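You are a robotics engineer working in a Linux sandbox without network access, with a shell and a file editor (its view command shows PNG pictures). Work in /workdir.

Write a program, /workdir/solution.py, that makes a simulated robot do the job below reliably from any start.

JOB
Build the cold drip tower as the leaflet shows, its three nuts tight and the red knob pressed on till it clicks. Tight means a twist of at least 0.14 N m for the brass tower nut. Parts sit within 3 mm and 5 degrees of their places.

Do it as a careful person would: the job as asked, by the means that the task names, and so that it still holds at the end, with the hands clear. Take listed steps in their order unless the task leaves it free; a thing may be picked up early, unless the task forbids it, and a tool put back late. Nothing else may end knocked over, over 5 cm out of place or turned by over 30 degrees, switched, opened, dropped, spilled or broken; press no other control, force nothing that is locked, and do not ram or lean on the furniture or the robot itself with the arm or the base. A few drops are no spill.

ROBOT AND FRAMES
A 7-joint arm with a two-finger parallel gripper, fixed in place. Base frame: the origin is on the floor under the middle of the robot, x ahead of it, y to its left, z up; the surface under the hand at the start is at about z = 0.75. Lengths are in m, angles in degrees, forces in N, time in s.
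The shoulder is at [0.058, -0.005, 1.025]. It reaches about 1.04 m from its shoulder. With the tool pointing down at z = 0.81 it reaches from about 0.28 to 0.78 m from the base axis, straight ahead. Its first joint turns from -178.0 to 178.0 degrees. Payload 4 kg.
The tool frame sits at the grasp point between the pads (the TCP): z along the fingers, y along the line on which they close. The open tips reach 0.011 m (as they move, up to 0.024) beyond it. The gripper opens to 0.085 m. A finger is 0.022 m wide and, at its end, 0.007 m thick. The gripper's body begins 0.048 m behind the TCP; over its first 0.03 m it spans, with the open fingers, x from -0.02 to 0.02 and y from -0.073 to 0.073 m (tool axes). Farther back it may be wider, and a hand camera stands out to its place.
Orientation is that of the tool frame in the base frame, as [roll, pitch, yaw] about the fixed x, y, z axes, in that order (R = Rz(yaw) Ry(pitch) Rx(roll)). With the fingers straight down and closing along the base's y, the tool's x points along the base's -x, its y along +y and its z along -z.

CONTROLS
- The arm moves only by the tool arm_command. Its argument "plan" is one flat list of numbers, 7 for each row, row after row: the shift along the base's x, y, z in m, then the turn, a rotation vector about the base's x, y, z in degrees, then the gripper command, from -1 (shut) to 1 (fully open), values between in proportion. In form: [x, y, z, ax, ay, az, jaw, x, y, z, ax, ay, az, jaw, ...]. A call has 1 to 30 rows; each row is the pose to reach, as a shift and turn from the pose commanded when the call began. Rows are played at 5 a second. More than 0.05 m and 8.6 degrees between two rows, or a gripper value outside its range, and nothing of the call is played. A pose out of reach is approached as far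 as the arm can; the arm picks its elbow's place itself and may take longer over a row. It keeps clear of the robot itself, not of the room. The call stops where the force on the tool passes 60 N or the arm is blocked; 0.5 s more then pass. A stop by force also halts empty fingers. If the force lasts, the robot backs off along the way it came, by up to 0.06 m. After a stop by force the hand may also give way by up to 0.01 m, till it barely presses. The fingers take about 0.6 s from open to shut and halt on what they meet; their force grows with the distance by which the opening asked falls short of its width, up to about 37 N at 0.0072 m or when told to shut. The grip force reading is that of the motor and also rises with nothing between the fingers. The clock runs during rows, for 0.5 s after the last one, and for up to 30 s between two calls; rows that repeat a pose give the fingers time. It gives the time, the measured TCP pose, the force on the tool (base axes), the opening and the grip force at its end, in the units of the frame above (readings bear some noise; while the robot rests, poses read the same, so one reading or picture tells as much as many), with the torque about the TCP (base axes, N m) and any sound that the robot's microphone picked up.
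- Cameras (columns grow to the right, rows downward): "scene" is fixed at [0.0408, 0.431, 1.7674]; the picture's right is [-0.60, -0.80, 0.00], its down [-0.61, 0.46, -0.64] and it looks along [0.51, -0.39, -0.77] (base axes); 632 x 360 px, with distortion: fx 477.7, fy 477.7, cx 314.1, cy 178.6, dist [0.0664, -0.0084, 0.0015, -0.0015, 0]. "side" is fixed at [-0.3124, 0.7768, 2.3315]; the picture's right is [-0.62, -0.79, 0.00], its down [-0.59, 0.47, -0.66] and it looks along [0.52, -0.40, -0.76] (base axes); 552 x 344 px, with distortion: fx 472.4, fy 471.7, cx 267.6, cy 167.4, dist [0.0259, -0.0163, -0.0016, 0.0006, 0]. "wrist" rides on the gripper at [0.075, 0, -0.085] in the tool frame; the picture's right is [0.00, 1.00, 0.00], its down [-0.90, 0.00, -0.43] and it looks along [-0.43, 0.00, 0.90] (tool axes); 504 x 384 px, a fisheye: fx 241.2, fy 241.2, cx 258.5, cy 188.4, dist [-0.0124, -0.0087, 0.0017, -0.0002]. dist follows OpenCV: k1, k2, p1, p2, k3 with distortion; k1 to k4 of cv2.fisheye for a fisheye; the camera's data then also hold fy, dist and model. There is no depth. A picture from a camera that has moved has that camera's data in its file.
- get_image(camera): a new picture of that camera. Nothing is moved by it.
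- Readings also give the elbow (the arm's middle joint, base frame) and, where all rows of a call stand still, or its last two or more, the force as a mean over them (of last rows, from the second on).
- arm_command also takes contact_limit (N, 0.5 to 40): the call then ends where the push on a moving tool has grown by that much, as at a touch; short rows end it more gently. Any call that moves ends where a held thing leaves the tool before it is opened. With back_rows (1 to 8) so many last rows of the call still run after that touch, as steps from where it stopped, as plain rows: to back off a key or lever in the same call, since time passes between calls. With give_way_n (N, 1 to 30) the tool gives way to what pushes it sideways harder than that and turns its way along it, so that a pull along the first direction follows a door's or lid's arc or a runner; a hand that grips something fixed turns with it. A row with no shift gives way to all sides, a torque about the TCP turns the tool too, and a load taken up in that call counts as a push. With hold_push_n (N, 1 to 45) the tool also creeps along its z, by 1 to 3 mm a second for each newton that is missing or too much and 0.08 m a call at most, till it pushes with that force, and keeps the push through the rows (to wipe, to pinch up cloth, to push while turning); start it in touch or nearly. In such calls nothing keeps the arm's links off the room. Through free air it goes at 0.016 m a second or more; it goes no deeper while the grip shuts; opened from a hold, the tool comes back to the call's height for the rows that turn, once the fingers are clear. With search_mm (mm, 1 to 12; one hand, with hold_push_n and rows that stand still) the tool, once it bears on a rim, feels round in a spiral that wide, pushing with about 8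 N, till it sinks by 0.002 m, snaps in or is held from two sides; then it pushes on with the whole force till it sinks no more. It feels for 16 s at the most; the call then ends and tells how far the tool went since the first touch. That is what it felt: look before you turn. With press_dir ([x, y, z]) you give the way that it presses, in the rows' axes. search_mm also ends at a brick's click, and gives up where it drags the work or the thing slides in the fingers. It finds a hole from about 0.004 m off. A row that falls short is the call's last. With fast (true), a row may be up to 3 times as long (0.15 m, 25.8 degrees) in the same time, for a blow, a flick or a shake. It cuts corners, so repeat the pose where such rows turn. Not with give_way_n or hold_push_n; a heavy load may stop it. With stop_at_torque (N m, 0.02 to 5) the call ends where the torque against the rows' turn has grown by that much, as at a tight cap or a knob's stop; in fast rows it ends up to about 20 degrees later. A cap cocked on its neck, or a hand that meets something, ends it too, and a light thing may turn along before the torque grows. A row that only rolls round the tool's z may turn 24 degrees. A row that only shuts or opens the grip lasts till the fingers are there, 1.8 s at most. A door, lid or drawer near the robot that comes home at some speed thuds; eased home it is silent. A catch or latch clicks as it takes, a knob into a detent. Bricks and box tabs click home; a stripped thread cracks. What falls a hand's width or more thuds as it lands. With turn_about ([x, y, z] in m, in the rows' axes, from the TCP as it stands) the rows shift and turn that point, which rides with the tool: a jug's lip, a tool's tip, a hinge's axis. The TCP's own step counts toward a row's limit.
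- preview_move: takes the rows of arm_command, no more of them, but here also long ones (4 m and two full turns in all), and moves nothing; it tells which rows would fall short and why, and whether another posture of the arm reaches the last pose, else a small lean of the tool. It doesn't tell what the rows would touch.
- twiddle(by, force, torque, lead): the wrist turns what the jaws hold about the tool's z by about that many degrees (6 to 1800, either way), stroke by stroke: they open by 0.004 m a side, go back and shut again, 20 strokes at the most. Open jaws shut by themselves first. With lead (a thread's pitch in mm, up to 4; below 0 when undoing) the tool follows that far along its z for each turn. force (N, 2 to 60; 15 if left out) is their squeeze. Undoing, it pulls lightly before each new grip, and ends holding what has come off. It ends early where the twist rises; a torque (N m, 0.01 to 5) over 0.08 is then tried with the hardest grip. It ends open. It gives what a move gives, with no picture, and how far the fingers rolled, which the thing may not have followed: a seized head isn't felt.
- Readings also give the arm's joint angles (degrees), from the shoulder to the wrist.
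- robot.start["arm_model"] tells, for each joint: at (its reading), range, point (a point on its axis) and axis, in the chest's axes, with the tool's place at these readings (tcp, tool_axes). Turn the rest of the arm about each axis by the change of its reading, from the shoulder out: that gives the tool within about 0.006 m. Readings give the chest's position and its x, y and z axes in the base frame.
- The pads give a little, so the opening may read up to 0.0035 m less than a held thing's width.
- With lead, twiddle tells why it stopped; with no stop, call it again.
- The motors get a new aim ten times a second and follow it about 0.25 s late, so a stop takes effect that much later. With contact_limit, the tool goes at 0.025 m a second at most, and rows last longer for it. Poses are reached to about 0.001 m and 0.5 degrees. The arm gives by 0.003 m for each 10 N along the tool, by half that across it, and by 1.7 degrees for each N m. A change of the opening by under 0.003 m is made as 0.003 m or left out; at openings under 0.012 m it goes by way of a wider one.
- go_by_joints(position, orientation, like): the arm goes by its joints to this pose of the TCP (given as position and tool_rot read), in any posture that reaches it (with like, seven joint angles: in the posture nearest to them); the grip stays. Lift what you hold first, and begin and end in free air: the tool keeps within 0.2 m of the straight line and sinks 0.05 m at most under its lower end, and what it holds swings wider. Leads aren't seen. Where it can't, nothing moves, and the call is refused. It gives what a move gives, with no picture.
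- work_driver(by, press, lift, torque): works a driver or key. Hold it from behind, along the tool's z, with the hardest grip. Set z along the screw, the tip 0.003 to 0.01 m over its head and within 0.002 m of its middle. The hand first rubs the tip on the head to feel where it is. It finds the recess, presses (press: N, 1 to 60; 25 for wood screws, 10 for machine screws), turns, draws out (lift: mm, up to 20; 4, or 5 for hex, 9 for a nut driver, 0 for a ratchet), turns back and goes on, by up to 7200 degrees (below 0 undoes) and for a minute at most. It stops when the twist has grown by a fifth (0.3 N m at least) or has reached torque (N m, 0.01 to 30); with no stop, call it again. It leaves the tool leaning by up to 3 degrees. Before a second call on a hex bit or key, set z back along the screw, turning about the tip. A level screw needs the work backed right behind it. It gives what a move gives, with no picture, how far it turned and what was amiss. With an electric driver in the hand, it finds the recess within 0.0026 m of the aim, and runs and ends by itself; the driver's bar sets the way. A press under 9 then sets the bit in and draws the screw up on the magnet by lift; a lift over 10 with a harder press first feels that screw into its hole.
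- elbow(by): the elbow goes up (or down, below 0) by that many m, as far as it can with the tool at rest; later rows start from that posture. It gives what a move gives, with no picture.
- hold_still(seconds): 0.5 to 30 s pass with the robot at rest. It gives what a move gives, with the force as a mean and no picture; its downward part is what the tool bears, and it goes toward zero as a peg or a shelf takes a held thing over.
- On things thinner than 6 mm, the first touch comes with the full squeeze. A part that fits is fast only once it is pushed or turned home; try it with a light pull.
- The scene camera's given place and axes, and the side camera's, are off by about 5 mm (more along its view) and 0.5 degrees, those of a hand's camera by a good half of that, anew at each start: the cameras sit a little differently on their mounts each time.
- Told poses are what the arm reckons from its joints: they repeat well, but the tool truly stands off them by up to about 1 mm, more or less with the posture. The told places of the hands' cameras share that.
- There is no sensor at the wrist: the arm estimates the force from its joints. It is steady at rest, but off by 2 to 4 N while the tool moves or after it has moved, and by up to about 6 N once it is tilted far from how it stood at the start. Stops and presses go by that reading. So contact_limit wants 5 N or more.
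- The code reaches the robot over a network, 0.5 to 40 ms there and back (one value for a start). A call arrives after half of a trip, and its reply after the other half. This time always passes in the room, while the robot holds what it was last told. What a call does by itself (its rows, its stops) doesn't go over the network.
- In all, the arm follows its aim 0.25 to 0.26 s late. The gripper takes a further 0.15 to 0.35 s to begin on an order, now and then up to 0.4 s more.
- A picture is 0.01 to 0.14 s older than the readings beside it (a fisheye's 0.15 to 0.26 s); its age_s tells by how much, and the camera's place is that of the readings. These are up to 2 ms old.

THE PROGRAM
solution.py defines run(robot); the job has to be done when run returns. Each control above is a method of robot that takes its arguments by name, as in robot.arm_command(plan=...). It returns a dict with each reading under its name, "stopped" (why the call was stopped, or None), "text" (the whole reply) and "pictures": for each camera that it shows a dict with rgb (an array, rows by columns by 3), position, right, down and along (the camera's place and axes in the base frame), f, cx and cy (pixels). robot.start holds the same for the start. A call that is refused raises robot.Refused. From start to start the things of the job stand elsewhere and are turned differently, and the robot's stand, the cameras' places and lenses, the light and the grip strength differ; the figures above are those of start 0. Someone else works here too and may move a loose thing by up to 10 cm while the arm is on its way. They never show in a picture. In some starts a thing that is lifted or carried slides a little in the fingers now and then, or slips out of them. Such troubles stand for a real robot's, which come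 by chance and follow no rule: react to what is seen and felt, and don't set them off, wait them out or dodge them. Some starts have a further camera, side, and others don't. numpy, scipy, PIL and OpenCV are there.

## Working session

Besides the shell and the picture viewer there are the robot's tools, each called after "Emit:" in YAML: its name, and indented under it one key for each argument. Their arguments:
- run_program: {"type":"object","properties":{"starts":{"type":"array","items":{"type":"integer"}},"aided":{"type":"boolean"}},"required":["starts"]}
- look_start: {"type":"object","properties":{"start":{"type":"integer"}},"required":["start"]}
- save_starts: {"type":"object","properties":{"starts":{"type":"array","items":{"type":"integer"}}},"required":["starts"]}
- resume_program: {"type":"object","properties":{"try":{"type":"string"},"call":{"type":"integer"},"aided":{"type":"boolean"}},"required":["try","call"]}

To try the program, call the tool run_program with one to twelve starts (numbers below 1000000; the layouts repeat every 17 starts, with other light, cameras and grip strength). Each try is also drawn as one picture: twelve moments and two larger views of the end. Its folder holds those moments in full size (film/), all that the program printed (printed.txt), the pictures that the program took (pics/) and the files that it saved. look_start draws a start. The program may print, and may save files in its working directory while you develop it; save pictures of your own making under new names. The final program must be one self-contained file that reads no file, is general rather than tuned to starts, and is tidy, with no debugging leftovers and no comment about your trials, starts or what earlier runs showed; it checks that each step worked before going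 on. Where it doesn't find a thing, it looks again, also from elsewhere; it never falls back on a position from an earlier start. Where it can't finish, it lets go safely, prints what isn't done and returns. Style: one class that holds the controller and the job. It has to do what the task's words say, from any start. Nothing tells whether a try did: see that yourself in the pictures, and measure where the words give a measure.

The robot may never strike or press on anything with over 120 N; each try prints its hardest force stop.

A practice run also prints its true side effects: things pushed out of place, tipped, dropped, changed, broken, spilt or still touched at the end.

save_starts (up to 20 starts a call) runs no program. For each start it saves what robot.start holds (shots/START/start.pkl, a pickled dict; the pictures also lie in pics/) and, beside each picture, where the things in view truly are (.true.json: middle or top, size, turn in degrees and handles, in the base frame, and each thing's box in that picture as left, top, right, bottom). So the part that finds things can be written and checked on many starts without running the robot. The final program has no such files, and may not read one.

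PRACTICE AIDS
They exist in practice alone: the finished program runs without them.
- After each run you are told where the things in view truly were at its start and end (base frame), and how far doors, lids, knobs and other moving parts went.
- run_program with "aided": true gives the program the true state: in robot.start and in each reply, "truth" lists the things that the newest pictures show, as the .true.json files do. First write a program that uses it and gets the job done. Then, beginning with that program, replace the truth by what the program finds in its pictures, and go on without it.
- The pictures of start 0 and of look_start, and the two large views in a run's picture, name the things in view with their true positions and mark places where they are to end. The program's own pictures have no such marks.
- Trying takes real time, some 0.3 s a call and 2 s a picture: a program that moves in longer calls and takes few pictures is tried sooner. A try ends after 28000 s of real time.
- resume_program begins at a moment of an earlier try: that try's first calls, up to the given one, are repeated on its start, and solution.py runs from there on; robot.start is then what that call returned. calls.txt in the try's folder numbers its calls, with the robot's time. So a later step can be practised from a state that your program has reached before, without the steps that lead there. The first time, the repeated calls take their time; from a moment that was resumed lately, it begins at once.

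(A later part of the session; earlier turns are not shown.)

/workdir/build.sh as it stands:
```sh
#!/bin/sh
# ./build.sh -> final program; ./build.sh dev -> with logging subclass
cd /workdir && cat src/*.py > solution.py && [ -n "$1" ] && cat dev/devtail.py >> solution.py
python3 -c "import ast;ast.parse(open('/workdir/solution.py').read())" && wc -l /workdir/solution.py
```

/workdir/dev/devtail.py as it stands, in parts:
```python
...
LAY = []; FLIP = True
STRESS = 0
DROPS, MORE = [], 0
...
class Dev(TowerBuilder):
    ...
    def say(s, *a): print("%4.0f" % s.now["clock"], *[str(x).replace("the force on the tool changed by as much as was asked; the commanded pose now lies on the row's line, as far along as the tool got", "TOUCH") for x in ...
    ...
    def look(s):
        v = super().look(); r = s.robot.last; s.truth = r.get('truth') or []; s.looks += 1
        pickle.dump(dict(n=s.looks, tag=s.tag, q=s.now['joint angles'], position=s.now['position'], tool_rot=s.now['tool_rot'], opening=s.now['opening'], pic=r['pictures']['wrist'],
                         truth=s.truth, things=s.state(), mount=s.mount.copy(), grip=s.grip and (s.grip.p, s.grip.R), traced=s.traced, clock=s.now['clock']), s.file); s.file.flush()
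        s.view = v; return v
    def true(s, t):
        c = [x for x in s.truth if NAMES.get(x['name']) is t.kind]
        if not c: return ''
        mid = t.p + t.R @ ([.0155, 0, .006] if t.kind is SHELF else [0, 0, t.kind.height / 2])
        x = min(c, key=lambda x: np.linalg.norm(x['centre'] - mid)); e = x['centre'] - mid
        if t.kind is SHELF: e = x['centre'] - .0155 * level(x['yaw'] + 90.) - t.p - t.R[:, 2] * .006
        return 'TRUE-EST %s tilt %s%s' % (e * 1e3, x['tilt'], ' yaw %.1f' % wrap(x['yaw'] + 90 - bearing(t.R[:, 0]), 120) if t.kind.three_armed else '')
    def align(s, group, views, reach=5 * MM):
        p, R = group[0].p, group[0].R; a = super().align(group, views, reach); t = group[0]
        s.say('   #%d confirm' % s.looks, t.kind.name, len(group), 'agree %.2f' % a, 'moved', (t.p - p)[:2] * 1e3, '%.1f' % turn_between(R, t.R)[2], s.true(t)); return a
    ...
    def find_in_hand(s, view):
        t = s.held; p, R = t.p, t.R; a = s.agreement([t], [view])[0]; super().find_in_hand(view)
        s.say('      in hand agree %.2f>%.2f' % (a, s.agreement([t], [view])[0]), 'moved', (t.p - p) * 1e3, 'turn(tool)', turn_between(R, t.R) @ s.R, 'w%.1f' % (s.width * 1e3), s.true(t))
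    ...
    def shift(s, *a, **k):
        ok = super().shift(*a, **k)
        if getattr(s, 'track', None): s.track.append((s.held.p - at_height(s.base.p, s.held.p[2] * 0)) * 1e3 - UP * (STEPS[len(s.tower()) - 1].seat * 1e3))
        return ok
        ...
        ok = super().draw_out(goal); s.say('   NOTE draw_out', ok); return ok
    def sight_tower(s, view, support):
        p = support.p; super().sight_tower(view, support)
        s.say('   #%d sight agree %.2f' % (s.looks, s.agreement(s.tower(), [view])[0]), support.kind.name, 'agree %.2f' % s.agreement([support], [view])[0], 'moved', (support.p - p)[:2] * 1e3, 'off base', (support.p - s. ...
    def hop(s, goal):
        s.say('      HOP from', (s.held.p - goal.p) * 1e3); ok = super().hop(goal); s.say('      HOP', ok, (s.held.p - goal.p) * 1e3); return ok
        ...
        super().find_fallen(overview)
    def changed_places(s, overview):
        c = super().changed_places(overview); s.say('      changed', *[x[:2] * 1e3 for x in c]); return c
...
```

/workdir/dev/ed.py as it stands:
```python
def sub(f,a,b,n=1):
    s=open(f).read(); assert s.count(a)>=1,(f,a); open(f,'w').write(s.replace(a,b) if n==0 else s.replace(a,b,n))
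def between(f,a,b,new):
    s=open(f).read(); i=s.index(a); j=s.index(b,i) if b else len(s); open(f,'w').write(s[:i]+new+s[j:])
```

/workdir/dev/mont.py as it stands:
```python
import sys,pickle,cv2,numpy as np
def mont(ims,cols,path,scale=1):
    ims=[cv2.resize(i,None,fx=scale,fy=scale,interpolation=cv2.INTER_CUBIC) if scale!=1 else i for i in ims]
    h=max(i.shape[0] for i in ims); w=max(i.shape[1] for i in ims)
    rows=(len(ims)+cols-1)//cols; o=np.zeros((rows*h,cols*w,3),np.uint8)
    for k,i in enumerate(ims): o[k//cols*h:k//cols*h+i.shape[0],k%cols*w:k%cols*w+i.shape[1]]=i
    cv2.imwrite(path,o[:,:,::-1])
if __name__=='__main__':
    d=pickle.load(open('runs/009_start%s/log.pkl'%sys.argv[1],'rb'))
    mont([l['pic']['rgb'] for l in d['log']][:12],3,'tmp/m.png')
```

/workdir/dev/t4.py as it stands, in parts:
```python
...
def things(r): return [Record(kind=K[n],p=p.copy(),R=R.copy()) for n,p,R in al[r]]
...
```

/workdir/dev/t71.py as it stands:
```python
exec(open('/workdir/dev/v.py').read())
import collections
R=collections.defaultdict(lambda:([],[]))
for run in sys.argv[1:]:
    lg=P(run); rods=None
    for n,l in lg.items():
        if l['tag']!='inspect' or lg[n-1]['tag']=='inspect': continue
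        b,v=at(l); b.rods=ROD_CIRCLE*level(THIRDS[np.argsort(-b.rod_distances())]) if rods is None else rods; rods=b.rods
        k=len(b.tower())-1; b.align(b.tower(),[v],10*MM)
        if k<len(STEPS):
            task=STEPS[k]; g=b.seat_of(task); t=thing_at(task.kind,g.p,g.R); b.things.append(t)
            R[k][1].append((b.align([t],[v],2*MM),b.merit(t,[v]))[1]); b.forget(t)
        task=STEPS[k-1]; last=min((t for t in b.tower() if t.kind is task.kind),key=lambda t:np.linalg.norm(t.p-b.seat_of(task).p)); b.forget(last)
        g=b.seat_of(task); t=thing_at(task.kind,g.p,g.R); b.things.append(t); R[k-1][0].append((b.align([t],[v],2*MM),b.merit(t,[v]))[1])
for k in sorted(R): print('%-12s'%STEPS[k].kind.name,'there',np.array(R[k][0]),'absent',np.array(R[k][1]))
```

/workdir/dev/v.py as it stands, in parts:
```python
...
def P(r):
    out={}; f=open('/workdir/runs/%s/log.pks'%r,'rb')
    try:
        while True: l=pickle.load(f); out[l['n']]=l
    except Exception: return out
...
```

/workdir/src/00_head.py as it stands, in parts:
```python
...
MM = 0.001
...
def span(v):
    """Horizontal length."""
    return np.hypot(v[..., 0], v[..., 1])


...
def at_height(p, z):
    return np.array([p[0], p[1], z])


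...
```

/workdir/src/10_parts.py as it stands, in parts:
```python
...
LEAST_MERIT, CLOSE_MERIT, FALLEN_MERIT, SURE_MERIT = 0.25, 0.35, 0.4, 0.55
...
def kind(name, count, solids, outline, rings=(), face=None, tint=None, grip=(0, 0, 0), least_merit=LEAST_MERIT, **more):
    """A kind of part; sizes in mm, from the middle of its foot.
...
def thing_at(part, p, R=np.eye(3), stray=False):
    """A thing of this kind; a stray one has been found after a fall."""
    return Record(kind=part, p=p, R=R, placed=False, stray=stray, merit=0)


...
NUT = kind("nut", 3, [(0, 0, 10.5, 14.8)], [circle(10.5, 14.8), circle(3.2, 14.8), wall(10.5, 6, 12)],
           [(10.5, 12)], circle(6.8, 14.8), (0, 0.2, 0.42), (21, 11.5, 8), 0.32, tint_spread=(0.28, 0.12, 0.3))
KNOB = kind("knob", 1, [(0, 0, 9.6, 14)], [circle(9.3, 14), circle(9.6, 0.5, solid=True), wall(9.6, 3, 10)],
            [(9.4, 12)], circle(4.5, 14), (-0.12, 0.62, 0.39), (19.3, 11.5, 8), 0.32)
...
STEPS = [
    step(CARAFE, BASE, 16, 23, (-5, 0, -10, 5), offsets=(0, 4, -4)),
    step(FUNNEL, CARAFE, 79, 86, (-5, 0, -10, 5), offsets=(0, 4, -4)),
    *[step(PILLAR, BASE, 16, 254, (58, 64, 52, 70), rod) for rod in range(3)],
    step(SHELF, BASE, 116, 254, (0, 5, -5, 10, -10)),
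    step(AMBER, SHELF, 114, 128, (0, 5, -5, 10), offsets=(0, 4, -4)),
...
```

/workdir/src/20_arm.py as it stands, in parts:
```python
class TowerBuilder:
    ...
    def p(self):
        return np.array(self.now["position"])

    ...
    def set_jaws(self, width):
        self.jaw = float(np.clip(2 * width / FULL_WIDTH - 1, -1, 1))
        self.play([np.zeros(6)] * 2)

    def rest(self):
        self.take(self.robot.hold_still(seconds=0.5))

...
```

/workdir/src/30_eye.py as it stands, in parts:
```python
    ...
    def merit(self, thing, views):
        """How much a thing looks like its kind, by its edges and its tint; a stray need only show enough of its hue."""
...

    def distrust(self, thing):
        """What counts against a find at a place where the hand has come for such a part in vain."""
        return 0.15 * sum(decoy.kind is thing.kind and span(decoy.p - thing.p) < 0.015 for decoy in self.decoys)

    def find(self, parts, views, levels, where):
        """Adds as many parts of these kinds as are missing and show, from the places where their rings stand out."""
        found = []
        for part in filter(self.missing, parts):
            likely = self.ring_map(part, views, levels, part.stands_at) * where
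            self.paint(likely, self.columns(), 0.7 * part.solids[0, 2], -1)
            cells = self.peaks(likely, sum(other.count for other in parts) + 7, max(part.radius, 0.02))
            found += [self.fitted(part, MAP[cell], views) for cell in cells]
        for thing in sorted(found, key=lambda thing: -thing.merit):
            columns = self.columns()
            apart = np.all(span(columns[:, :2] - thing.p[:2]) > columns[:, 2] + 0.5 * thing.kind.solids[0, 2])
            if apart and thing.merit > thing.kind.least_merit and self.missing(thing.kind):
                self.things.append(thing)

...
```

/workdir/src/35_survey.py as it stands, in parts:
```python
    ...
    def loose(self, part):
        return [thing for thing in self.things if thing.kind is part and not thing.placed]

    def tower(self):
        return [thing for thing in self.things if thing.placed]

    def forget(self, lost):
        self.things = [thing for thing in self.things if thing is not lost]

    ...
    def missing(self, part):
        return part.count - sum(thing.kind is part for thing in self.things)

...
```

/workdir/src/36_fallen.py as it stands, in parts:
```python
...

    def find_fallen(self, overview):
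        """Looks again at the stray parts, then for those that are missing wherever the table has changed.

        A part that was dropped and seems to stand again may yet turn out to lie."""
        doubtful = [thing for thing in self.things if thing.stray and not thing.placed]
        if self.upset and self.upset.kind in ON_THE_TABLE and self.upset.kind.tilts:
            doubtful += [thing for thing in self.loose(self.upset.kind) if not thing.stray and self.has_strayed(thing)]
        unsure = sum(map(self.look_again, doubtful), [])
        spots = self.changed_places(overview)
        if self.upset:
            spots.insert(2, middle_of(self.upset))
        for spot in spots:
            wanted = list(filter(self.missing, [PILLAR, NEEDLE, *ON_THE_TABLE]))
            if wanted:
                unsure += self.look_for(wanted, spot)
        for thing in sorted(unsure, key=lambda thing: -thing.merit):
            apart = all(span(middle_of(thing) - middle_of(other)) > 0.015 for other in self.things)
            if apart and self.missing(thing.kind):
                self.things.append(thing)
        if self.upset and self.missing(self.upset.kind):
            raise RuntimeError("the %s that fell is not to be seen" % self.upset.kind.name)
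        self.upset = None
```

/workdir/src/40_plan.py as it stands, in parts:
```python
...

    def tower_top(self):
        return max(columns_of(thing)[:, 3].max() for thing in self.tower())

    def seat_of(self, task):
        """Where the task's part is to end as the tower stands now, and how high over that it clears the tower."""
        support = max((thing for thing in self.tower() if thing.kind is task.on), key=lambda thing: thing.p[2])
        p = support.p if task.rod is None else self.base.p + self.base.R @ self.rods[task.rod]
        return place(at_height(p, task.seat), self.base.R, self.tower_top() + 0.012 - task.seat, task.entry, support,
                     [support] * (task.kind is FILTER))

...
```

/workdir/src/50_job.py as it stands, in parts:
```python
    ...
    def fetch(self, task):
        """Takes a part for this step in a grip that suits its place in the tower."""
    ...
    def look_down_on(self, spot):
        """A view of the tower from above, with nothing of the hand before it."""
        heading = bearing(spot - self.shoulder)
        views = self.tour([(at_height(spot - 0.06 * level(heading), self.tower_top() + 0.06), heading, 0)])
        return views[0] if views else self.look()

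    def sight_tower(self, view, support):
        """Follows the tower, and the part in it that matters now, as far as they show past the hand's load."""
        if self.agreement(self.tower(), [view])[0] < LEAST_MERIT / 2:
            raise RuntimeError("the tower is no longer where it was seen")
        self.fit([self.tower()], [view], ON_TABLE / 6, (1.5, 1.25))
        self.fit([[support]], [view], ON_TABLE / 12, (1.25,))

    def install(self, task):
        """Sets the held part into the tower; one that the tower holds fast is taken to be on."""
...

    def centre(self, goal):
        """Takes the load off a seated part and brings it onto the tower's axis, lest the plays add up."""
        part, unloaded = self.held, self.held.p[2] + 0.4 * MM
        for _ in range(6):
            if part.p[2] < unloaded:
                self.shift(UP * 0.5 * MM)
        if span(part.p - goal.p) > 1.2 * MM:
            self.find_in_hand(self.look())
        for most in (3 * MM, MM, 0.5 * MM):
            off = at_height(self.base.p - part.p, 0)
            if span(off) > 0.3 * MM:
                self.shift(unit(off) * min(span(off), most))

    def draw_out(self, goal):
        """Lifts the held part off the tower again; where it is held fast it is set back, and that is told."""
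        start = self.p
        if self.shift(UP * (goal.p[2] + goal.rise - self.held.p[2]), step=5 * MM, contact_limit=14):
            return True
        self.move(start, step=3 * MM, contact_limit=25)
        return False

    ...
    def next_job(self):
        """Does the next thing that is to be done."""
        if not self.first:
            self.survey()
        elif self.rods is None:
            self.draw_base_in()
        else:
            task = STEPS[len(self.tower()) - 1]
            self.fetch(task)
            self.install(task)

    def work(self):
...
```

```bash
cd /workdir && cat > /tmp/fix.py <<'EOF'
import sys; sys.path.insert(0,'dev')
from ed import *
between('src/50_job.py',"    def centre(self, goal):","    def draw_out(self, goal):",'''    def centre(self, goal):
        """Takes the load off a seated part and brings it onto the tower's axis, lest the plays add up."""
        part = self.held
        if span(part.p - goal.p) > 1.2 * MM:
            self.find_in_hand(self.look())
        unloaded = part.p[2] + 0.3 * MM
        for share in np.geomspace(0.8, 0.25, 12):
            off, loaded = self.base.p - part.p, part.p[2] < unloaded
            if not loaded and span(off) < 0.5 * MM:
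                break
            self.shift(at_height(share * off, 0.7 * MM * loaded))

''')
f='src/36_fallen.py'
sub(f,"    def find_fallen(self, overview):",'''    def look_in_seat(self, fallen):
        """Looks whether a part that fell over its place in the tower sits in it; a nut would still be loose."""
        task = self.next_step()
        goal = self.seat_of(task)
        if fallen.kind is task.kind and task.kind not in (NUT, KNOB) and span(fallen.p - goal.p) < 0.04:
            thing = thing_at(task.kind, goal.p, goal.R)
            thing.placed = True
            self.things.append(thing)
            try:
                views = [self.look_down_on(self.base.p)]
                self.align([thing], views, 2 * MM)
                thing.merit = self.merit(thing, views)
            finally:
                if thing.merit < FALLEN_MERIT:
                    self.forget(thing)

    def find_fallen(self, overview):''')
sub(f,"""        unsure = sum(map(self.look_again, doubtful), [])
""","""        unsure = sum(map(self.look_again, doubtful), [])
        if self.upset and self.missing(self.upset.kind):
            self.look_in_seat(self.upset)
""")
sub('src/40_plan.py',"    def tower_top(self):","""    def next_step(self):
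        return STEPS[len(self.tower()) - 1]

    def tower_top(self):""")
sub('src/50_job.py',"""            task = STEPS[len(self.tower()) - 1]
            self.fetch(task)
            self.install(task)
""","""            self.fetch(self.next_step())
            self.install(self.next_step())
""")
between('src/30_eye.py',"    def distrust(self, thing):","    def find(self, parts",'''    def distrust(self, thing):
        """What counts against a find: that the hand has come there in vain, or that it is far off the part's way."""
        in_vain = sum(decoy.kind is thing.kind and span(decoy.p - thing.p) < 0.015 for decoy in self.decoys)
        origins = [first.p for first in self.first.things if first.kind is thing.kind] if self.first else []
        distance = span(np.array([self.base.p, *origins]) - thing.p).min() if origins else 0
        return 0.15 * in_vain + 0.6 * max(distance - 0.35, 0)

''')
f='dev/devtail.py'
sub(f,"    def changed_places(s, overview):","""    def look_in_seat(s, fallen):
        n = len(s.tower()); super().look_in_seat(fallen); s.say('   NOTE in seat', len(s.tower()) > n, s.things[-1].merit)
    def changed_places(s, overview):""")
sub(f,"""    def sight_tower(s, view, support):
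""","""    def sight_tower(s, view, support):
        if s.held.kind.name in OVER:
            OVER.remove(s.held.kind.name); s.say('DROP', s.held.kind.name, s.held.p * 1e3); s.set_jaws(s.width + 0.012); s.rest(); s.set_jaws(0); raise RuntimeError('dropped on purpose')
""")
sub(f,"STRESS = 0","STRESS = 0; OVER = []")
sub(f,"OVER = []","OVER = ['filter']")
EOF
python3 /tmp/fix.py && ./build.sh dev; grep -n "first.things\|self.first" src/*.py | cut -c1-150
```

```text
1942 /workdir/solution.py
src/20_arm.py:13:        self.bare = self.top = self.first = None
src/30_eye.py:207:        origins = [first.p for first in self.first.things if first.kind is thing.kind] if self.first else []
src/35_survey.py:92:        views, levels, fresh = self.arc(0.37, np.arange(-105, 76, 30) + offset, lean), {}, not self.first
src/35_survey.py:118:            self.first = Record(views=views, overview=overview, bare=self.bare & self.top, things=[])
src/35_survey.py:121:        self.first.things += [Record(**vars(thing)) for thing in self.things if not thing.stray]
src/35_survey.py:122:        self.paint(self.first.bare, self.columns(), 0.012)
src/36_fallen.py:6:        change = np.min([np.linalg.norm(overview - other, axis=2) for other in (self.first.overview, *self.before)], 0)
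src/36_fallen.py:13:        likely *= (likely > LEAST_CHANGE) & (self.first.bare > 0)
src/36_fallen.py:62:        return all(span(first.p - middle_of(thing)) > 8 * MM for first in self.first.things if first.kind is thing.kind)
src/36_fallen.py:66:        return not lookup(self.first.bare, cell_of(middle_of(thing))[None, None], cv2.INTER_NEAREST).item()
src/36_fallen.py:85:                doubt += 1.5 * max(self.agreement([thing], self.nearest(self.first.views, spot))[0] - 0.2, 0)
src/50_job.py:347:        if not self.first:
```

```bash
cd /workdir && cat > /tmp/fix.py <<'EOF'
import sys; sys.path.insert(0,'dev')
from ed import *
between('src/36_fallen.py',"            thing = thing_at(task.kind, goal.p, goal.R)","    def find_fallen(self, overview):",'''            thing, views = thing_at(task.kind, goal.p, goal.R), [self.look_down_on(self.base.p)]
            self.align([thing], views, 2 * MM)
            if self.merit(thing, views) > FALLEN_MERIT:
                thing.placed = True
                self.things.append(thing)

''')
EOF
python3 /tmp/fix.py && ./build.sh dev; sed -i 's/ b.things.append(t);\?//' dev/t71.py;  python3 dev/t71.py 039_start54 039_start102 039_start104 039_start64
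```

```text
1937 /workdir/solution.py
carafe       there [0.78 0.75 0.8  0.8 ] absent []
funnel       there [0.83 0.8  0.84 0.87] absent [-0.48 -0.47 -0.46 -0.53]
pillar       there [0.43 0.39 0.5  0.49] absent [ 0.14 -0.15  0.11  0.14]
pillar       there [0.52 0.4  0.35 0.46] absent [-0.14 -0.13 -0.18 -0.09]
pillar       there [0.48 0.48 0.55 0.5 ] absent [-0.    0.1  -0.   -0.05]
shelf        there [0.87 0.85 0.85 0.85] absent [0.24 0.24 0.29 0.28]
amber glass  there [0.8  0.78 0.84 0.74] absent [0.29 0.22 0.34 0.26]
filter       there [0.57 0.54 0.58] absent [ 0.24  0.15  0.16 -0.19]
dish         there [0.73 0.62 0.72] absent [-0.42 -0.31 -0.3 ]
pillar       there [0.56 0.61 0.62] absent [-0.01  0.05  0.05]
pillar       there [0.68 0.52 0.59] absent [0.02 0.13 0.01]
pillar       there [0.56 0.6  0.62] absent [-0.01  0.16  0.18]
shelf        there [0.78 0.78 0.79] absent [0.23 0.2  0.23]
nut          there [0.5  0.51 0.67] absent [0.19 0.17 0.24]
nut          there [0.7  0.19 0.47] absent [0.08 0.13 0.29]
nut          there [0.16 0.28 0.67] absent [ 0.14  0.22 -0.34]
blue glass   there [0.77 0.81 0.75] absent [-0.32 -0.26 -0.57]
needle       there [-0.3  -0.21 -0.12] absent [-0.52 -0.5  -0.45]
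lid          there [0.7 0.7 0.7] absent [-0.39 -0.27 -0.09]
knob         there [-0.35 -0.37 -0.37] absent [-1.08 -1.11 -0.93]
```

Emit:
run_program:
  starts: [54,102,64,10]
  aided: true

```text
start 54: the program ran to its end; ended at 1216 s after 925 calls; force stops 0; side effects: none; picture: runs/040_start54/film.png
truly, at the start (base frame, m): tower base middle [0.478, -0.418, 0.877], turned -127.0 degrees; wooden pillar middle [0.569, -0.108, 0.81], turned -172.0 degrees; wooden pillar middle [0.576, -0.159, 0.81], turned -172.0 degrees; wooden pillar middle [0.519, -0.114, 0.81], turned -172.0 degrees; ring shelf middle [0.808, -0.222, 0.756], turned -49.0 degrees; wooden pillar middle [0.526, -0.166, 0.81], turned -172.0 degrees; wooden pillar middle [0.47, -0.121, 0.81], turned -172.0 degrees; wooden pillar middle [0.477, -0.173, 0.81], turned -172.0 degrees; ring shelf middle [0.686, -0.351, 0.756], turned 118.0 degrees; banded carafe middle [0.31, -0.245, 0.785], turned 167.0 degrees; carafe funnel middle [0.221, -0.337, 0.758], turned 75.0 degrees; amber grounds glass middle [0.237, -0.584, 0.781], turned 2.0 degrees; steel filter middle [0.322, -0.627, 0.777], turned 22.0 degrees; spreader dish middle [0.155, -0.636, 0.757], turned -134.0 degrees; blue water glass middle [0.188, -0.818, 0.789], turned 36.0 degrees; valve needle middle [0.426, -0.153, 0.812], turned -172.0 degrees
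truly, at the end (base frame, m): tower base middle [0.478, -0.386, 0.877], turned -122.0 degrees; wooden pillar middle [0.48, -0.325, 0.816], turned 152.0 degrees; wooden pillar middle [0.481, -0.324, 0.928], turned 123.0 degrees; wooden pillar middle [0.423, -0.415, 0.816], turned -148.0 degrees; ring shelf middle [0.492, -0.394, 0.984], turned -122.0 degrees; wooden pillar middle [0.531, -0.419, 0.928], turned 118.0 degrees; wooden pillar middle [0.53, -0.42, 0.816], turned 140.0 degrees; wooden pillar middle [0.423, -0.415, 0.928], turned 120.0 degrees; ring shelf middle [0.478, -0.371, 0.872], turned -2.0 degrees; banded carafe middle [0.479, -0.388, 0.801], turned 120.0 degrees; carafe funnel middle [0.478, -0.389, 0.837], turned 51.0 degrees; amber grounds glass middle [0.479, -0.386, 0.895], turned 41.0 degrees; steel filter middle [0.479, -0.385, 0.895], turned 51.0 degrees; spreader dish middle [0.479, -0.387, 0.93], turned -132.0 degrees; blue water glass middle [0.478, -0.386, 1.009], turned 103.0 degrees; valve needle middle [0.478, -0.387, 1.024], turned -145.0 degrees
Mishap: dropped on purpose
Mishap: the nut is not where it was seen
The tower is built.

start 102: the program ran to its end; ended at 1310 s after 952 calls; force stops 0; side effects: none; picture: runs/040_start102/film.png
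truly, at the start (base frame, m): tower base middle [0.655, -0.029, 0.877], turned -90.0 degrees; wooden pillar middle [0.491, 0.281, 0.81], turned -86.0 degrees; wooden pillar middle [0.543, 0.285, 0.81], turned -86.0 degrees; wooden pillar middle [0.495, 0.232, 0.81], turned -86.0 degrees; ring shelf middle [0.709, 0.169, 0.756], turned 1.0 degrees; wooden pillar middle [0.546, 0.235, 0.81], turned -86.0 degrees; wooden pillar middle [0.498, 0.182, 0.81], turned -86.0 degrees; wooden pillar middle [0.55, 0.185, 0.81], turned -86.0 degrees; ring shelf middle [0.883, 0.308, 0.756], turned -64.0 degrees; banded carafe middle [0.804, 0.046, 0.785], turned 158.0 degrees; carafe funnel middle [0.446, -0.01, 0.758], turned 152.0 degrees; amber grounds glass middle [0.502, -0.301, 0.781], turned -12.0 degrees; steel filter middle [0.378, -0.431, 0.777], turned -137.0 degrees; spreader dish middle [0.492, -0.166, 0.757], turned -172.0 degrees; blue water glass middle [0.723, -0.485, 0.789], turned 110.0 degrees; valve needle middle [0.527, 0.136, 0.812], turned -86.0 degrees
truly, at the end (base frame, m): tower base middle [0.628, -0.061, 0.877], turned -100.0 degrees; wooden pillar middle [0.689, -0.072, 0.816], turned -14.0 degrees; wooden pillar middle [0.688, -0.072, 0.928], turned -73.0 degrees; wooden pillar middle [0.606, -0.003, 0.816], turned -111.0 degrees; ring shelf middle [0.623, -0.047, 0.872], turned 20.0 degrees; wooden pillar middle [0.607, -0.002, 0.928], turned -67.0 degrees; wooden pillar middle [0.588, -0.109, 0.816], turned -66.0 degrees; wooden pillar middle [0.587, -0.108, 0.928], turned -76.0 degrees; ring shelf middle [0.643, -0.064, 0.984], turned -101.0 degrees; banded carafe middle [0.629, -0.06, 0.801], turned 13.0 degrees; carafe funnel middle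 [0.63, -0.06, 0.837], turned 82.0 degrees; amber grounds glass middle [0.628, -0.061, 0.895], turned -28.0 degrees; steel filter middle [0.629, -0.062, 0.895], turned -137.0 degrees; spreader dish middle [0.628, -0.061, 0.93], turned -112.0 degrees; blue water glass middle [0.628, -0.061, 1.009], turned 170.0 degrees; valve needle middle [0.628, -0.061, 1.024], turned -60.0 degrees
Mishap: the shelf is not where it was seen
Mishap: dropped on purpose
The tower is built.

start 64: the program ran to its end; ended at 2931 s after 1721 calls; force stops 0; side effects: none; picture: runs/040_start64/film.png
truly, at the start (base frame, m): tower base middle [0.487, -0.002, 0.877], turned 0.0 degrees; wooden pillar middle [0.423, 0.268, 0.81], turned -78.0 degrees; wooden pillar middle [0.474, 0.279, 0.81], turned -78.0 degrees; wooden pillar middle [0.433, 0.219, 0.81], turned -78.0 degrees; ring shelf middle [0.398, 0.429, 0.756], turned -98.0 degrees; wooden pillar middle [0.484, 0.23, 0.81], turned -78.0 degrees; wooden pillar middle [0.443, 0.17, 0.81], turned -78.0 degrees; wooden pillar middle [0.494, 0.181, 0.81], turned -78.0 degrees; ring shelf middle [0.792, 0.229, 0.756], turned 21.0 degrees; banded carafe middle [0.731, -0.12, 0.785], turned -57.0 degrees; carafe funnel middle [0.564, -0.205, 0.758], turned -97.0 degrees; amber grounds glass middle [0.466, -0.27, 0.781], turned 125.0 degrees; steel filter middle [0.554, -0.483, 0.777], turned 108.0 degrees; spreader dish middle [0.573, -0.344, 0.757], turned 30.0 degrees; blue water glass middle [0.696, -0.427, 0.789], turned -74.0 degrees; valve needle middle [0.479, 0.129, 0.812], turned -78.0 degrees
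truly, at the end (base frame, m): tower base middle [0.487, -0.002, 0.877], turned -1.0 degrees; wooden pillar middle [0.541, -0.033, 0.816], turned -30.0 degrees; wooden pillar middle [0.433, -0.032, 0.816], turned -129.0 degrees; wooden pillar middle [0.488, 0.06, 0.816], turned -115.0 degrees; ring shelf middle [0.501, -0.01, 0.872], turned -121.0 degrees; wooden pillar middle [0.485, 0.23, 0.81], turned -79.0 degrees; wooden pillar middle [0.444, 0.171, 0.81], turned -78.0 degrees; wooden pillar middle [0.495, 0.181, 0.81], turned -78.0 degrees; ring shelf middle [0.792, 0.229, 0.756], turned 21.0 degrees; banded carafe middle [0.488, 0.0, 0.801], turned 98.0 degrees; carafe funnel middle [0.489, 0.001, 0.837], turned -45.0 degrees; amber grounds glass middle [0.492, -0.19, 0.778], turned 142.0 degrees; steel filter middle [0.39, -0.184, 0.762], turned 104.0 degrees; spreader dish middle [0.573, -0.344, 0.757], turned 30.0 degrees; blue water glass middle [0.696, -0.427, 0.789], turned -74.0 degrees; valve needle middle [0.479, 0.129, 0.812], turned -79.0 degrees
Mishap: dropped on purpose
Mishap: the filter that fell is not to be seen
Mishap: the filter that fell is not to be seen
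Mishap: the filter that fell is not to be seen
Mishap: the filter that fell is not to be seen
Mishap: the filter that fell is not to be seen
Mishap: the filter that fell is not to be seen
Mishap: the filter that fell is not to be seen
Mishap: the filter that fell is not to be seen
Not done: the filter is not in; the dish is not in; the pillar is not in; the pillar is not in; the pillar is not in; the shelf is not in; the nut is not in; the nut is not in; the nut is not in; the blue glass is not in; the needle is not in; the lid is not in; the knob is not in

start 10: the program ran to its end; ended at 1203 s after 913 calls; force stops 0; side effects: none; picture: runs/040_start10/film.png
truly, at the start (base frame, m): tower base middle [0.484, -0.436, 0.877], turned -128.0 degrees; wooden pillar middle [0.608, -0.149, 0.81], turned -157.0 degrees; wooden pillar middle [0.628, -0.197, 0.81], turned -157.0 degrees; wooden pillar middle [0.561, -0.168, 0.81], turned -157.0 degrees; ring shelf middle [0.697, -0.055, 0.756], turned 34.0 degrees; wooden pillar middle [0.582, -0.216, 0.81], turned -157.0 degrees; wooden pillar middle [0.515, -0.188, 0.81], turned -157.0 degrees; wooden pillar middle [0.535, -0.236, 0.81], turned -157.0 degrees; ring shelf middle [0.802, -0.331, 0.756], turned 0.0 degrees; banded carafe middle [0.319, -0.492, 0.785], turned -124.0 degrees; carafe funnel middle [0.164, -0.629, 0.758], turned 166.0 degrees; amber grounds glass middle [0.326, -0.708, 0.781], turned -104.0 degrees; steel filter middle [0.339, -0.602, 0.777], turned -121.0 degrees; spreader dish middle [0.027, -0.639, 0.757], turned 107.0 degrees; blue water glass middle [0.232, -0.767, 0.789], turned 167.0 degrees; valve needle middle [0.481, -0.23, 0.812], turned -157.0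 degrees
truly, at the end (base frame, m): tower base middle [0.482, -0.393, 0.877], turned -116.0 degrees; wooden pillar middle [0.478, -0.331, 0.816], turned 150.0 degrees; wooden pillar middle [0.538, -0.42, 0.928], turned 132.0 degrees; wooden pillar middle [0.43, -0.427, 0.816], turned -151.0 degrees; ring shelf middle [0.482, -0.378, 0.872], turned 4.0 degrees; wooden pillar middle [0.478, -0.331, 0.928], turned 163.0 degrees; wooden pillar middle [0.538, -0.42, 0.816], turned 150.0 degrees; wooden pillar middle [0.431, -0.427, 0.928], turned 132.0 degrees; ring shelf middle [0.481, -0.378, 0.984], turned 4.0 degrees; banded carafe middle [0.483, -0.395, 0.801], turned -150.0 degrees; carafe funnel middle [0.484, -0.396, 0.837], turned 161.0 degrees; amber grounds glass middle [0.483, -0.393, 0.895], turned -60.0 degrees; steel filter middle [0.483, -0.392, 0.895], turned -88.0 degrees; spreader dish middle [0.483, -0.393, 0.93], turned 131.0 degrees; blue water glass middle [0.482, -0.393, 1.009], turned -178.0 degrees; valve needle middle [0.483, -0.393, 1.024], turned 143.0 degrees
Mishap: dropped on purpose
The tower is built.
```

```bash
cd /workdir; for r in 54 10 64; do echo == $r; grep -h "CENTRE" runs/040_start$r/dev.txt | sed -E 's/ +/ /g; s/TRUE-EST //g; s/ tilt 0//g; s/ yaw [-0-9.]*//; s/\[ /[/g; s/CENTRED?//' | paste - - | cut -c1-300 | head -3; done; grep -A48 "PICK amber" runs/040_start64/dev.txt | cut -c1-200; grep "in seat" runs/040*/dev.txt
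```

```text
== 54
 218  carafe [0.6 -0.8 -0.1] [0.3 -0.7 0. ] [0.2 0.2 0. ] [-0.2 0.7 0.1] [-0.3 0.9 0.2] [-0.3 0. 0.2] [-0.7 0.2 0.5] [-0.6 0.1 0.7] [0.6 0.1 0.4] [0.5 0.1 0.4] [-0.6 0.1 1.5] [-0. -0.2 1.2] F [0.1 0.3 -0.7]	 219  held [1. 0.6 0. ] base [0.9 1.3 0. ] resight [-0.3 0. ]
 266  funnel [0.8 -0.8 -0.1] [-0.6 0.6 0.7] [-0.4 0.4 1.1] [0.6 -1. 0.7] [0.7 0.5 0.6] [-0.4 0.4 0.7] [-0.3 0.3 0.7] F [-0.6 0.9 0.1]	 267  held [1. 0.3 0.8] tilt 1 base [0.8 1.2 0. ] resight [-0.2 -0.3]
 560  amber glass [-1.9 0.4 0.5] [-0.4 0.1 1.5] [-0.2 0. 2.4] F [0.1 1.1 1.2]	 561  held [0.9 0.5 -0.4] base [-0.2 1.5 0. ] resight [-0.5 0.1]
== 10
 239  carafe [0.3 -0.6 0.1] [-0.8 1.1 0.6] [0.3 -0.4 0.3] [0.1 -0.1 1.1] F [-0.7 -0.8 -0.2]	 240  held [0.2 -0.4 -0. ] base [-0.7 -0.6 0. ] resight [-0.2 0.3]
 286  funnel [1.5 -1.1 0.8] [-0.5 -0.1 1.9] [-0.5 -0.1 1.6] [0.9 0.9 2.1] [-0.5 -0.1 1.6] F [0.6 -0.5 0.3]	 287  held [0.7 -0.9 -0.3] tilt 1 base [-0.6 -1. 0. ] resight [-0.2 -0.1]
 577  amber glass [0.1 0. 0.1] [0.3 0.1 0.1] [-0. 0.2 0.1] [0.1 0.2 0.1] [0.1 0.2 0.1] [-0. 0.2 0.1] [-0.2 -0.6 0.8] [-0. 0.4 0.5] F [-1. 0.7 -2.5]	 578  held [0.5 -0.3 -0.6] base [-1.8 -1.1 0. ] resight [-0.3 -0. ]
== 64
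 178  carafe [1.1 -0.7 0.2] [-0.4 -0.3 0.9] [-0.1 -0.2 1. ] F [-0.8 0.9 -0.7]	 179  held [0.2 -1.2 0. ] base [0. -1.6 0. ] resight [0. -0.3]
 229  funnel [0.6 0.4 0.2] [0.2 0.2 0.2] [-0.2 -0.4 0.2] [-0.2 -0.4 0.2] [-0.8 -0. 0.3] [-0.8 0.1 0.2] [0.6 0.1 0.4] [0.2 -0.1 1.4] F [-1.1 -0.1 0.4]	 230  held [1.3 -0. 1. ] tilt 3 base [0.3 -1.1 0. ] resight [0.2 0.1]
 620  amber glass [-1. -1. 0.8] [-0.4 -0. 2.2] F [-1.5 0.4 -0.9]	 622  held [0.7 -0.9 0.1] base [-0.8 -0.9 0. ] resight [-0.3 -0.1]
 573 PICK amber glass [ 466.5 -269.3] lean 0 gap 12.0 [-34.  36.  -0.  93.   0.  51.  -1.] real 590 call 361
 581    #59 confirm amber glass 1 agree 0.73 moved [-0.3 -0.2] 0.0 TRUE-EST [-0.2 -0.5  0. ] tilt 0
 585    #60 confirm amber glass 1 agree 0.73 moved [-0.3  0.2] 0.0 TRUE-EST [ 0.1 -0.7  0. ] tilt 0
 590       gripped TRUE-EST [ 0.6 -1.   0. ] tilt 0 traced 129 grip-plan [ 0.9 -0.  -0.1]
 591       #62 lifted agree 0.77 TRUE-EST [ 0.5 -0.9 -0.1] tilt 0
 597    #63 sight agree 0.74 shelf agree 0.84 moved [ 0.3 -0.2] off base [0.2 0. ] TRUE-EST [-0.4 -0.9  0. ] tilt 0 yaw -0.6
 597       in hand agree 0.70>0.70 moved [-0.2 -0.   0.2] turn(tool) [ 0.  -0.1  0. ] w55.4 TRUE-EST [ 1.1 -0.9  0.1] tilt 0
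 604       down to [-0.7  0.1 17.8]
 605       > stopped in row 5: TOUCH foot [488.1  -1.3 877.5] F [0.  0.2 0.2] w55.4
 607       > stopped in row 6: TOUCH foot [488.   -1.3 874. ] F [-1.2  1.5  0.6] w55.4
 608       > stopped in row 4: TOUCH foot [487.9  -1.4 874. ] F [-1.3  1.   0.8] w55.4
 610       BEAR  [ 0.   0.  -0.2] foot 873.8 F [-3.6  1.1  8. ]
 618       > the tool went since the first touch: [-0.0031, -0.0019, -0.01] | stopped in row 4: it sank and bears again, or is held from two sides foot [484.5  -3.2 863.9] F [1.  1.9 0.7] w55.4
 618       BEAR search [-3.4 -2.1 -9.9] foot 863.9 F [1.  1.9 0.7]
 619    sink True off [-1.3 -1.1  0.8] F [-0.5  0.5 -1.2]
 620       in hand agree 0.45>0.50 moved [-0.1  0.   0.3] turn(tool) [-0.   0.2  0. ] w55.4 TRUE-EST [ 0.4 -0.1 -0.4] tilt 0
 620    CENTRE amber glass [-1.  -1.   0.8] [-0.4 -0.   2.2] F [-1.5  0.4 -0.9]
 622    CENTRED held TRUE-EST [ 0.7 -0.9  0.1] tilt 0 base TRUE-EST [-0.8 -0.9  0. ] tilt 0 yaw -0.1 resight [-0.3 -0.1]
 628    #66 confirm base 8 agree 0.69 moved [-1.1 -0.2] -0.0 TRUE-EST [ 0.3 -0.7  0. ] tilt 0 yaw -0.1
 628    #66 confirm amber glass 1 agree 0.75 moved [0.3 0.1] 0.0 TRUE-EST [ 0.7 -0.8  0. ] tilt 0
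 628 PICK filter [ 554.3 -481.3] lean 0 gap 12.0 [-44.  64.   0.  33.  -0.  83.  -1.] real 659 call 401
 636    #67 confirm filter 1 agree 0.83 moved [-0.  -1.3] -0.0 TRUE-EST [-0.2 -0.5  0. ] tilt 0
 640    #68 confirm filter 1 agree 0.86 moved [-0.1  0.4] -0.0 TRUE-EST [-0.1 -0.8  0. ] tilt 0
 644       gripped TRUE-EST [-0.  -0.7  0. ] tilt 1 traced 68 grip-plan [-0.1  0.6 -0.4]
 645       #70 lifted agree 0.62 TRUE-EST [-0.  -0.8  0.2] tilt 1
 653 DROP filter [ 488.1   -1.5 1016.1]
 654       > heard: thud, thud, thud | 'thud, thud, thud' foot [ 487.4   -1.  1017.1] F [ 0.3  1.4 -1.1] w23.0
 657 MISHAP dropped on purpose
 660 SURVEY from #72
 688    #78 confirm base 8 agree 0.53 moved [0.3 0.4] 0.3 TRUE-EST [-0.1 -1.1  0. ] tilt 0 yaw -0.4
 688    #78 confirm base 8 agree 0.53 moved [ 0.2 -0.2] -0.1 TRUE-EST [-0.1 -1.1  0. ] tilt 0 yaw -0.4
 716    FALLEN ('filter', array([ 487.,   -1., 1017.])) from #85
 747    #85 confirm filter 1 agree -0.09 moved [-0.9 -1.3] -0.0 TRUE-EST [ -96.9 -182.  -133. ] tilt 105
 747    NOTE in seat False 0.5968555947617903
 747       changed [ 524. -112.] [ 466. -138.] [ 584. -120.] [ 500. -176.] [ 442. -182.]
 747    LOOKFOR ['filter'] [ 524. -112.] from #86
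 770       by joints True [ 29.  -8.  48.   2. -25.  -5.  22.]
 771       readings filter 2s | 0.01 t0 h0 [550. -77. 777.] | -0.07 t10 h57 [556. -70. 780.] | 0.26 t105 h-134 [ 482. -157.  762.] | 0.05 t0 h0 [505. -68. 793.] | 0.06 t11 h-28 [507. -65. 795.]
 771    LOOKFOR ['filter'] [ 466. -138.] from #89
 786       by joints True [-36.  -8. -53.  -1.  34.  -9. -34.]
 802       by joints True [ 41. -14.  65.   1. -32.  -8.  31.]
 803       readings filter 1s | 0.10 t0 h0 [ 421. -122.  777.] | 0.12 t23 h81 [ 427. -119.  782.] | 0.26 t105 h-129 [ 487. -168.  762.]
 803    LOOKFOR ['filter'] [487.4  -1.1] from #92
 851       readings filter 1s | -0.02 t0 h0 [475.  42. 777.]
 851    LOOKFOR ['filter'] [ 584. -120.] from #94
 864       by joints True [-27.  -7. -49.  -1.  36.  -9. -28.]
 881       by joints True [ 26. -10.  53.   1. -33.  -7.  25.]
 882       readings filter 2s | 0.12 t0 h0 [ 604. -129.  777.] | 0.11 t23 h104 [ 601. -121.  783.] | 0.19 t105 h-156 [537. -74. 762.] | 0.11 t120 h-168 [533. -66. 768.]
 882    LOOKFOR ['filter'] [ 500. -176.] from #97
runs/040_start10/dev.txt: 709    NOTE in seat True 0
runs/040_start102/dev.txt: 797    NOTE in seat True 0
runs/040_start54/dev.txt: 679    NOTE in seat True 0
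runs/040_start64/dev.txt: 747    NOTE in seat False 0.5968555947617903
runs/040_start64/dev.txt:1028    NOTE in seat False 0.580043605237612
runs/040_start64/dev.txt:1302    NOTE in seat False 0.6699837310663883
runs/040_start64/dev.txt:1585    NOTE in seat False 0.6369257604312025
runs/040_start64/dev.txt:1875    NOTE in seat False 0.6288932007591792
runs/040_start64/dev.txt:2152    NOTE in seat False 0.6688173578277725
runs/040_start64/dev.txt:2443    NOTE in seat False 0.6594904940537737
runs/040_start64/dev.txt:2738    NOTE in seat False 0.5752910095276716
```

```bash
cd /workdir && cat > dev/t72.py <<'EOF'
exec(open('/workdir/dev/v.py').read())
for run in sys.argv[1:]:
    lg=P(run); last={}; print('==',run)
    for n,l in lg.items():
        T={t['name']:t for t in l['truth']}
        if 'tower base' not in T: continue
        b=np.array(T['tower base']['centre'][:2]); cur={'base':tuple((b*1e3).round().astype(int).tolist())}
        for k in ('banded carafe','carafe funnel'):
            if k in T and span(np.array(T[k]['centre'][:2])-b)<.01: cur[k[-6:]]=tuple((np.array(T[k]['centre'])*1e3).round().astype(int).tolist())+(T[k]['tilt'],)
        cur={**last,**cur}
        if cur!=last: print(n,l['tag'],[x[0] for x in l['things'] if x[4]],*['%s%s'%kv for kv in cur.items()])
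        last=cur
EOF
python3 dev/t72.py 040_start10 040_start54 040_start64
```

```text
== 040_start10
1 survey [] base(484, -436)
25 drag [] base(480, -396)
32 held ['carafe'] base(480, -396) carafe(481, -396, 1051, 0)
33 held ['carafe'] base(480, -396) carafe(481, -396, 802, 0)
34 inspect [] base(480, -396) carafe(481, -396, 801, 0)
39 held ['funnel'] base(480, -396) carafe(481, -396, 801, 0) funnel(481, -397, 1024, 0)
40 held ['funnel'] base(480, -396) carafe(481, -396, 801, 0) funnel(481, -396, 839, 1)
41 inspect [] base(480, -396) carafe(481, -396, 801, 0) funnel(481, -396, 837, 0)
47 inspect [] base(480, -396) carafe(482, -397, 801, 0) funnel(481, -396, 837, 0)
53 inspect [] base(480, -396) carafe(481, -397, 801, 0) funnel(481, -396, 837, 0)
59 inspect [] base(480, -396) carafe(482, -397, 801, 0) funnel(482, -398, 837, 0)
116 inspect [] base(482, -393) carafe(483, -395, 801, 0) funnel(484, -396, 837, 0)
== 040_start54
1 survey [] base(478, -418)
19 drag [] base(478, -386)
26 held ['carafe'] base(478, -386) carafe(477, -386, 1052, 0)
27 held ['carafe'] base(478, -386) carafe(478, -387, 802, 0)
28 inspect [] base(478, -386) carafe(478, -387, 801, 0)
33 held ['funnel'] base(478, -386) carafe(478, -387, 801, 0) funnel(478, -388, 1025, 0)
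34 held ['funnel'] base(478, -386) carafe(479, -387, 801, 0) funnel(478, -387, 839, 1)
35 inspect [] base(478, -386) carafe(479, -387, 801, 0) funnel(478, -388, 837, 0)
53 inspect [] base(478, -386) carafe(479, -388, 801, 0) funnel(478, -388, 837, 0)
137 inspect [] base(478, -386) carafe(479, -388, 801, 0) funnel(478, -389, 837, 0)
== 040_start64
1 survey [] base(487, -2)
22 held ['carafe'] base(487, -2) carafe(487, -2, 1051, 0)
23 held ['carafe'] base(487, -2) carafe(487, -1, 801, 0)
24 held ['carafe'] base(487, -2) carafe(487, -2, 802, 0)
25 inspect [] base(487, -2) carafe(487, -2, 801, 0)
30 held ['funnel'] base(487, -2) carafe(487, -2, 801, 0) funnel(488, -1, 1025, 9)
31 held ['funnel'] base(487, -2) carafe(487, -2, 801, 0) funnel(488, -1, 840, 3)
32 inspect [] base(487, -2) carafe(487, -2, 801, 0) funnel(488, -1, 837, 0)
38 held ['pillar'] base(487, -2) carafe(486, -1, 801, 0) funnel(487, 0, 837, 0)
40 inspect [] base(487, -2) carafe(488, 0, 801, 0) funnel(489, 1, 837, 0)
```

```bash
cd /workdir && sq() { sed -E 's/ +/ /g; s/TRUE-EST /e/g; s/ tilt 0//g; s/\[ /[/g; s/> stopped in row [0-9]*: //' | cut -c1-150; }; sed -n '/#45 /,/#47 confirm p/p;/#57 /,/#59 confirm p/p;/#113 /,/#116 confirm [^b]/p' runs/040_start10/dev.txt | sq; echo; sed -n '/#36 /,/#40 confirm p/p' runs/040_start64/dev.txt | sq | awk 'NR<14 || /HOP|sink|#|BEAR/'; python3 - <<'EOF'
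exec(open('/workdir/dev/v.py').read())
lg=P('040_start64')
for n in (71,72,73,74,75):
    print(n,lg[n]['clock'],[(t['name'],t['centre'],t['tilt']) for t in lg[n]['truth'] if t['name'][:5] in('amber','steel')])
EOF
```

```text
 318 #45 lifted agree 0.65 e[0.4 -1.1 -0.5]
 324 #46 sight agree 0.72 base agree 0.70 moved [-0.1 0.5] off base [0. 0.] e[-0.4 -1.5 0. ] yaw 0.4
 324 in hand agree 0.74>0.74 moved [-0. -0.1 0.1] turn(tool) [-0. 0. 0.] w16.6 e[-0. -1.8 0.4] tilt 1
 326 down to [-0.3 -0.2 242.7]
 329 TOUCH foot [537.2 -418.9 990.2] F [1.2 -2. 1. ] w16.6
 335 down to [0.2 0.1 82.5]
 340 down to [0.3 0. -0.1]
 340 sink True off [0.3 0. -0.1] F [-0.9 1.2 5.9]
 360 by joints True [-28. -6. -57. -2. 29. -6. -22.]
 361 #47 confirm base 4 agree 0.69 moved [-0.1 -0.5] 0.3 e[-0.3 -1. 0. ] yaw 0.0
 361 #47 confirm pillar 1 agree 0.49 moved [0.6 0.1] -0.0 e[-1. -0.8 0. ]
 451 #57 lifted agree 0.66 e[2.1 -0.6 0.4]
 457 #58 sight agree 0.50 base agree 0.49 moved [-0.4 0.2] off base [0. 0.] e[-0.2 -1.2 0. ] yaw 0.1
 457 in hand agree 0.65>0.69 moved [0.2 -0.2 0.2] turn(tool) [0. 0.1 -0. ] w17.8 e[0.4 -2.3 0.3]
 458 down to [0.1 0.1 242.6]
 462 TOUCH foot [472.6 -332.9 989.8] F [-0.3 -0.2 0.1] w17.8
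 467 TOUCH foot [472.8 -332.2 874.7] F [-1. 0.6 -3.8] w17.8
 469 TOUCH foot [472.7 -332.3 862. ] F [-1.2 1.7 -1.6] w17.8
 470 TOUCH foot [472.7 -332.3 851.8] F [-0.7 2.4 -2.8] w17.8
 472 TOUCH foot [472.7 -332.5 838.9] F [-2.1 1.4 -1.9] w17.8
 473 TOUCH foot [473.1 -332.3 833.4] F [-0.9 4.1 1.1] w17.8
 474 TOUCH foot [473.2 -332.6 827.6] F [-1.9 2.9 -1.1] w17.8
 475 TOUCH foot [473.5 -332.8 823.1] F [0.1 0.2 -0.3] w17.8
 479 TOUCH foot [472.7 -332.7 766.1] F [0.9 0.2 0.5] w17.8
 479 sink True off [-0. 0.6 0.1] F [0.9 0.2 0.5]
 495 by joints True [-23. -4. -45. -1. 23. -4. -17.]
 496 #59 confirm base 6 agree 0.67 moved [0.5 -0. ] -0.3 e[-0.8 -1.2 0. ] yaw 0.4
 496 #59 confirm pillar 1 agree 0.44 moved [0.3 -0.5] -0.0 e[-0.9 -0.3 0. ]

 271 #36 lifted agree 0.75 e[0.8 0.6 -0.1]
 282 #37 sight agree 0.60 base agree 0.57 moved [-0.4 0.2] off base [0. 0.] e[0.5 -1.5 0. ] yaw 0.2
 282 in hand agree 0.76>0.76 moved [0. -0.1 -0. ] turn(tool) [-0. -0. 0.] w17.6 e[0.7 -1.1 0.2] tilt 1
 283 down to [-0. -0.3 243.7]
 286 TOUCH foot [540.2 -31.6 989.8] F [0.7 -2.4 -0.5] w17.3
 288 TOUCH foot [540. -31.7 989.8] F [0.8 -2.6 -0.8] w17.3
 288 HOP from [-0.1 0.1 223.8]
 290 TOUCH foot [540.9 -31.6 989.3] F [0.6 -2.8 -1.6] w17.3
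 292 TOUCH foot [540.2 -31.3 989.4] F [3.1 -3.9 0.1] w17.3
 295 TOUCH foot [539.8 -32.3 989.6] F [1.1 -2. -0.7] w17.3
 297 TOUCH foot [540.4 -30.9 989.9] F [0.9 -2.6 0. ] w17.3
 300 TOUCH foot [539.8 -31.3 989.4] F [3.5 -3. -0.6] w17.3
 302 TOUCH foot [539.5 -32.5 989.6] F [2.6 -2.4 -0.5] w17.3
 317 HOP False [1.7 0.8 223.5]
 318 BEAR [-0.3 -0.1 -0.1] foot 989.5 F [0.9 -4.4 8.1]
 319 sink False off [1.3 0.7 223.5] F [0.8 -4.3 8.3]
 322 #39 sight agree 0.57 base agree 0.56 moved [-0.1 0.1] off base [0. 0.] e[0.6 -1.5 0. ] yaw 0.3
 328 HOP from [0.2 -0.1 223.6]
 330 HOP True [0.9 0.4 218.4]
 341 sink True off [0.5 0.2 -0.2] F [0.2 -1.8 -0.3]
 357 #40 confirm base 4 agree 0.74 moved [0. -0.3] 0.1 e[0.5 -1.2 0. ] yaw 0.2
 357 #40 confirm pillar 1 agree 0.46 moved [-0.2 0. ] -0.0 e[0.1 -1. 0. ]
71 653.0 [('amber grounds glass', [0.488, -0.002, 0.895], 0), ('steel filter', [0.488, -0.002, 1.043], 1)]
72 668.6 [('amber grounds glass', [0.492, -0.19, 0.778], 90), ('steel filter', [0.39, -0.184, 0.762], 105)]
73 671.7 [('amber grounds glass', [0.492, -0.19, 0.778], 90), ('steel filter', [0.39, -0.184, 0.762], 105)]
74 675.4 [('amber grounds glass', [0.492, -0.19, 0.778], 90), ('steel filter', [0.39, -0.184, 0.762], 105)]
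75 678.3 [('amber grounds glass', [0.492, -0.19, 0.778], 90), ('steel filter', [0.39, -0.184, 0.762], 105)]
```

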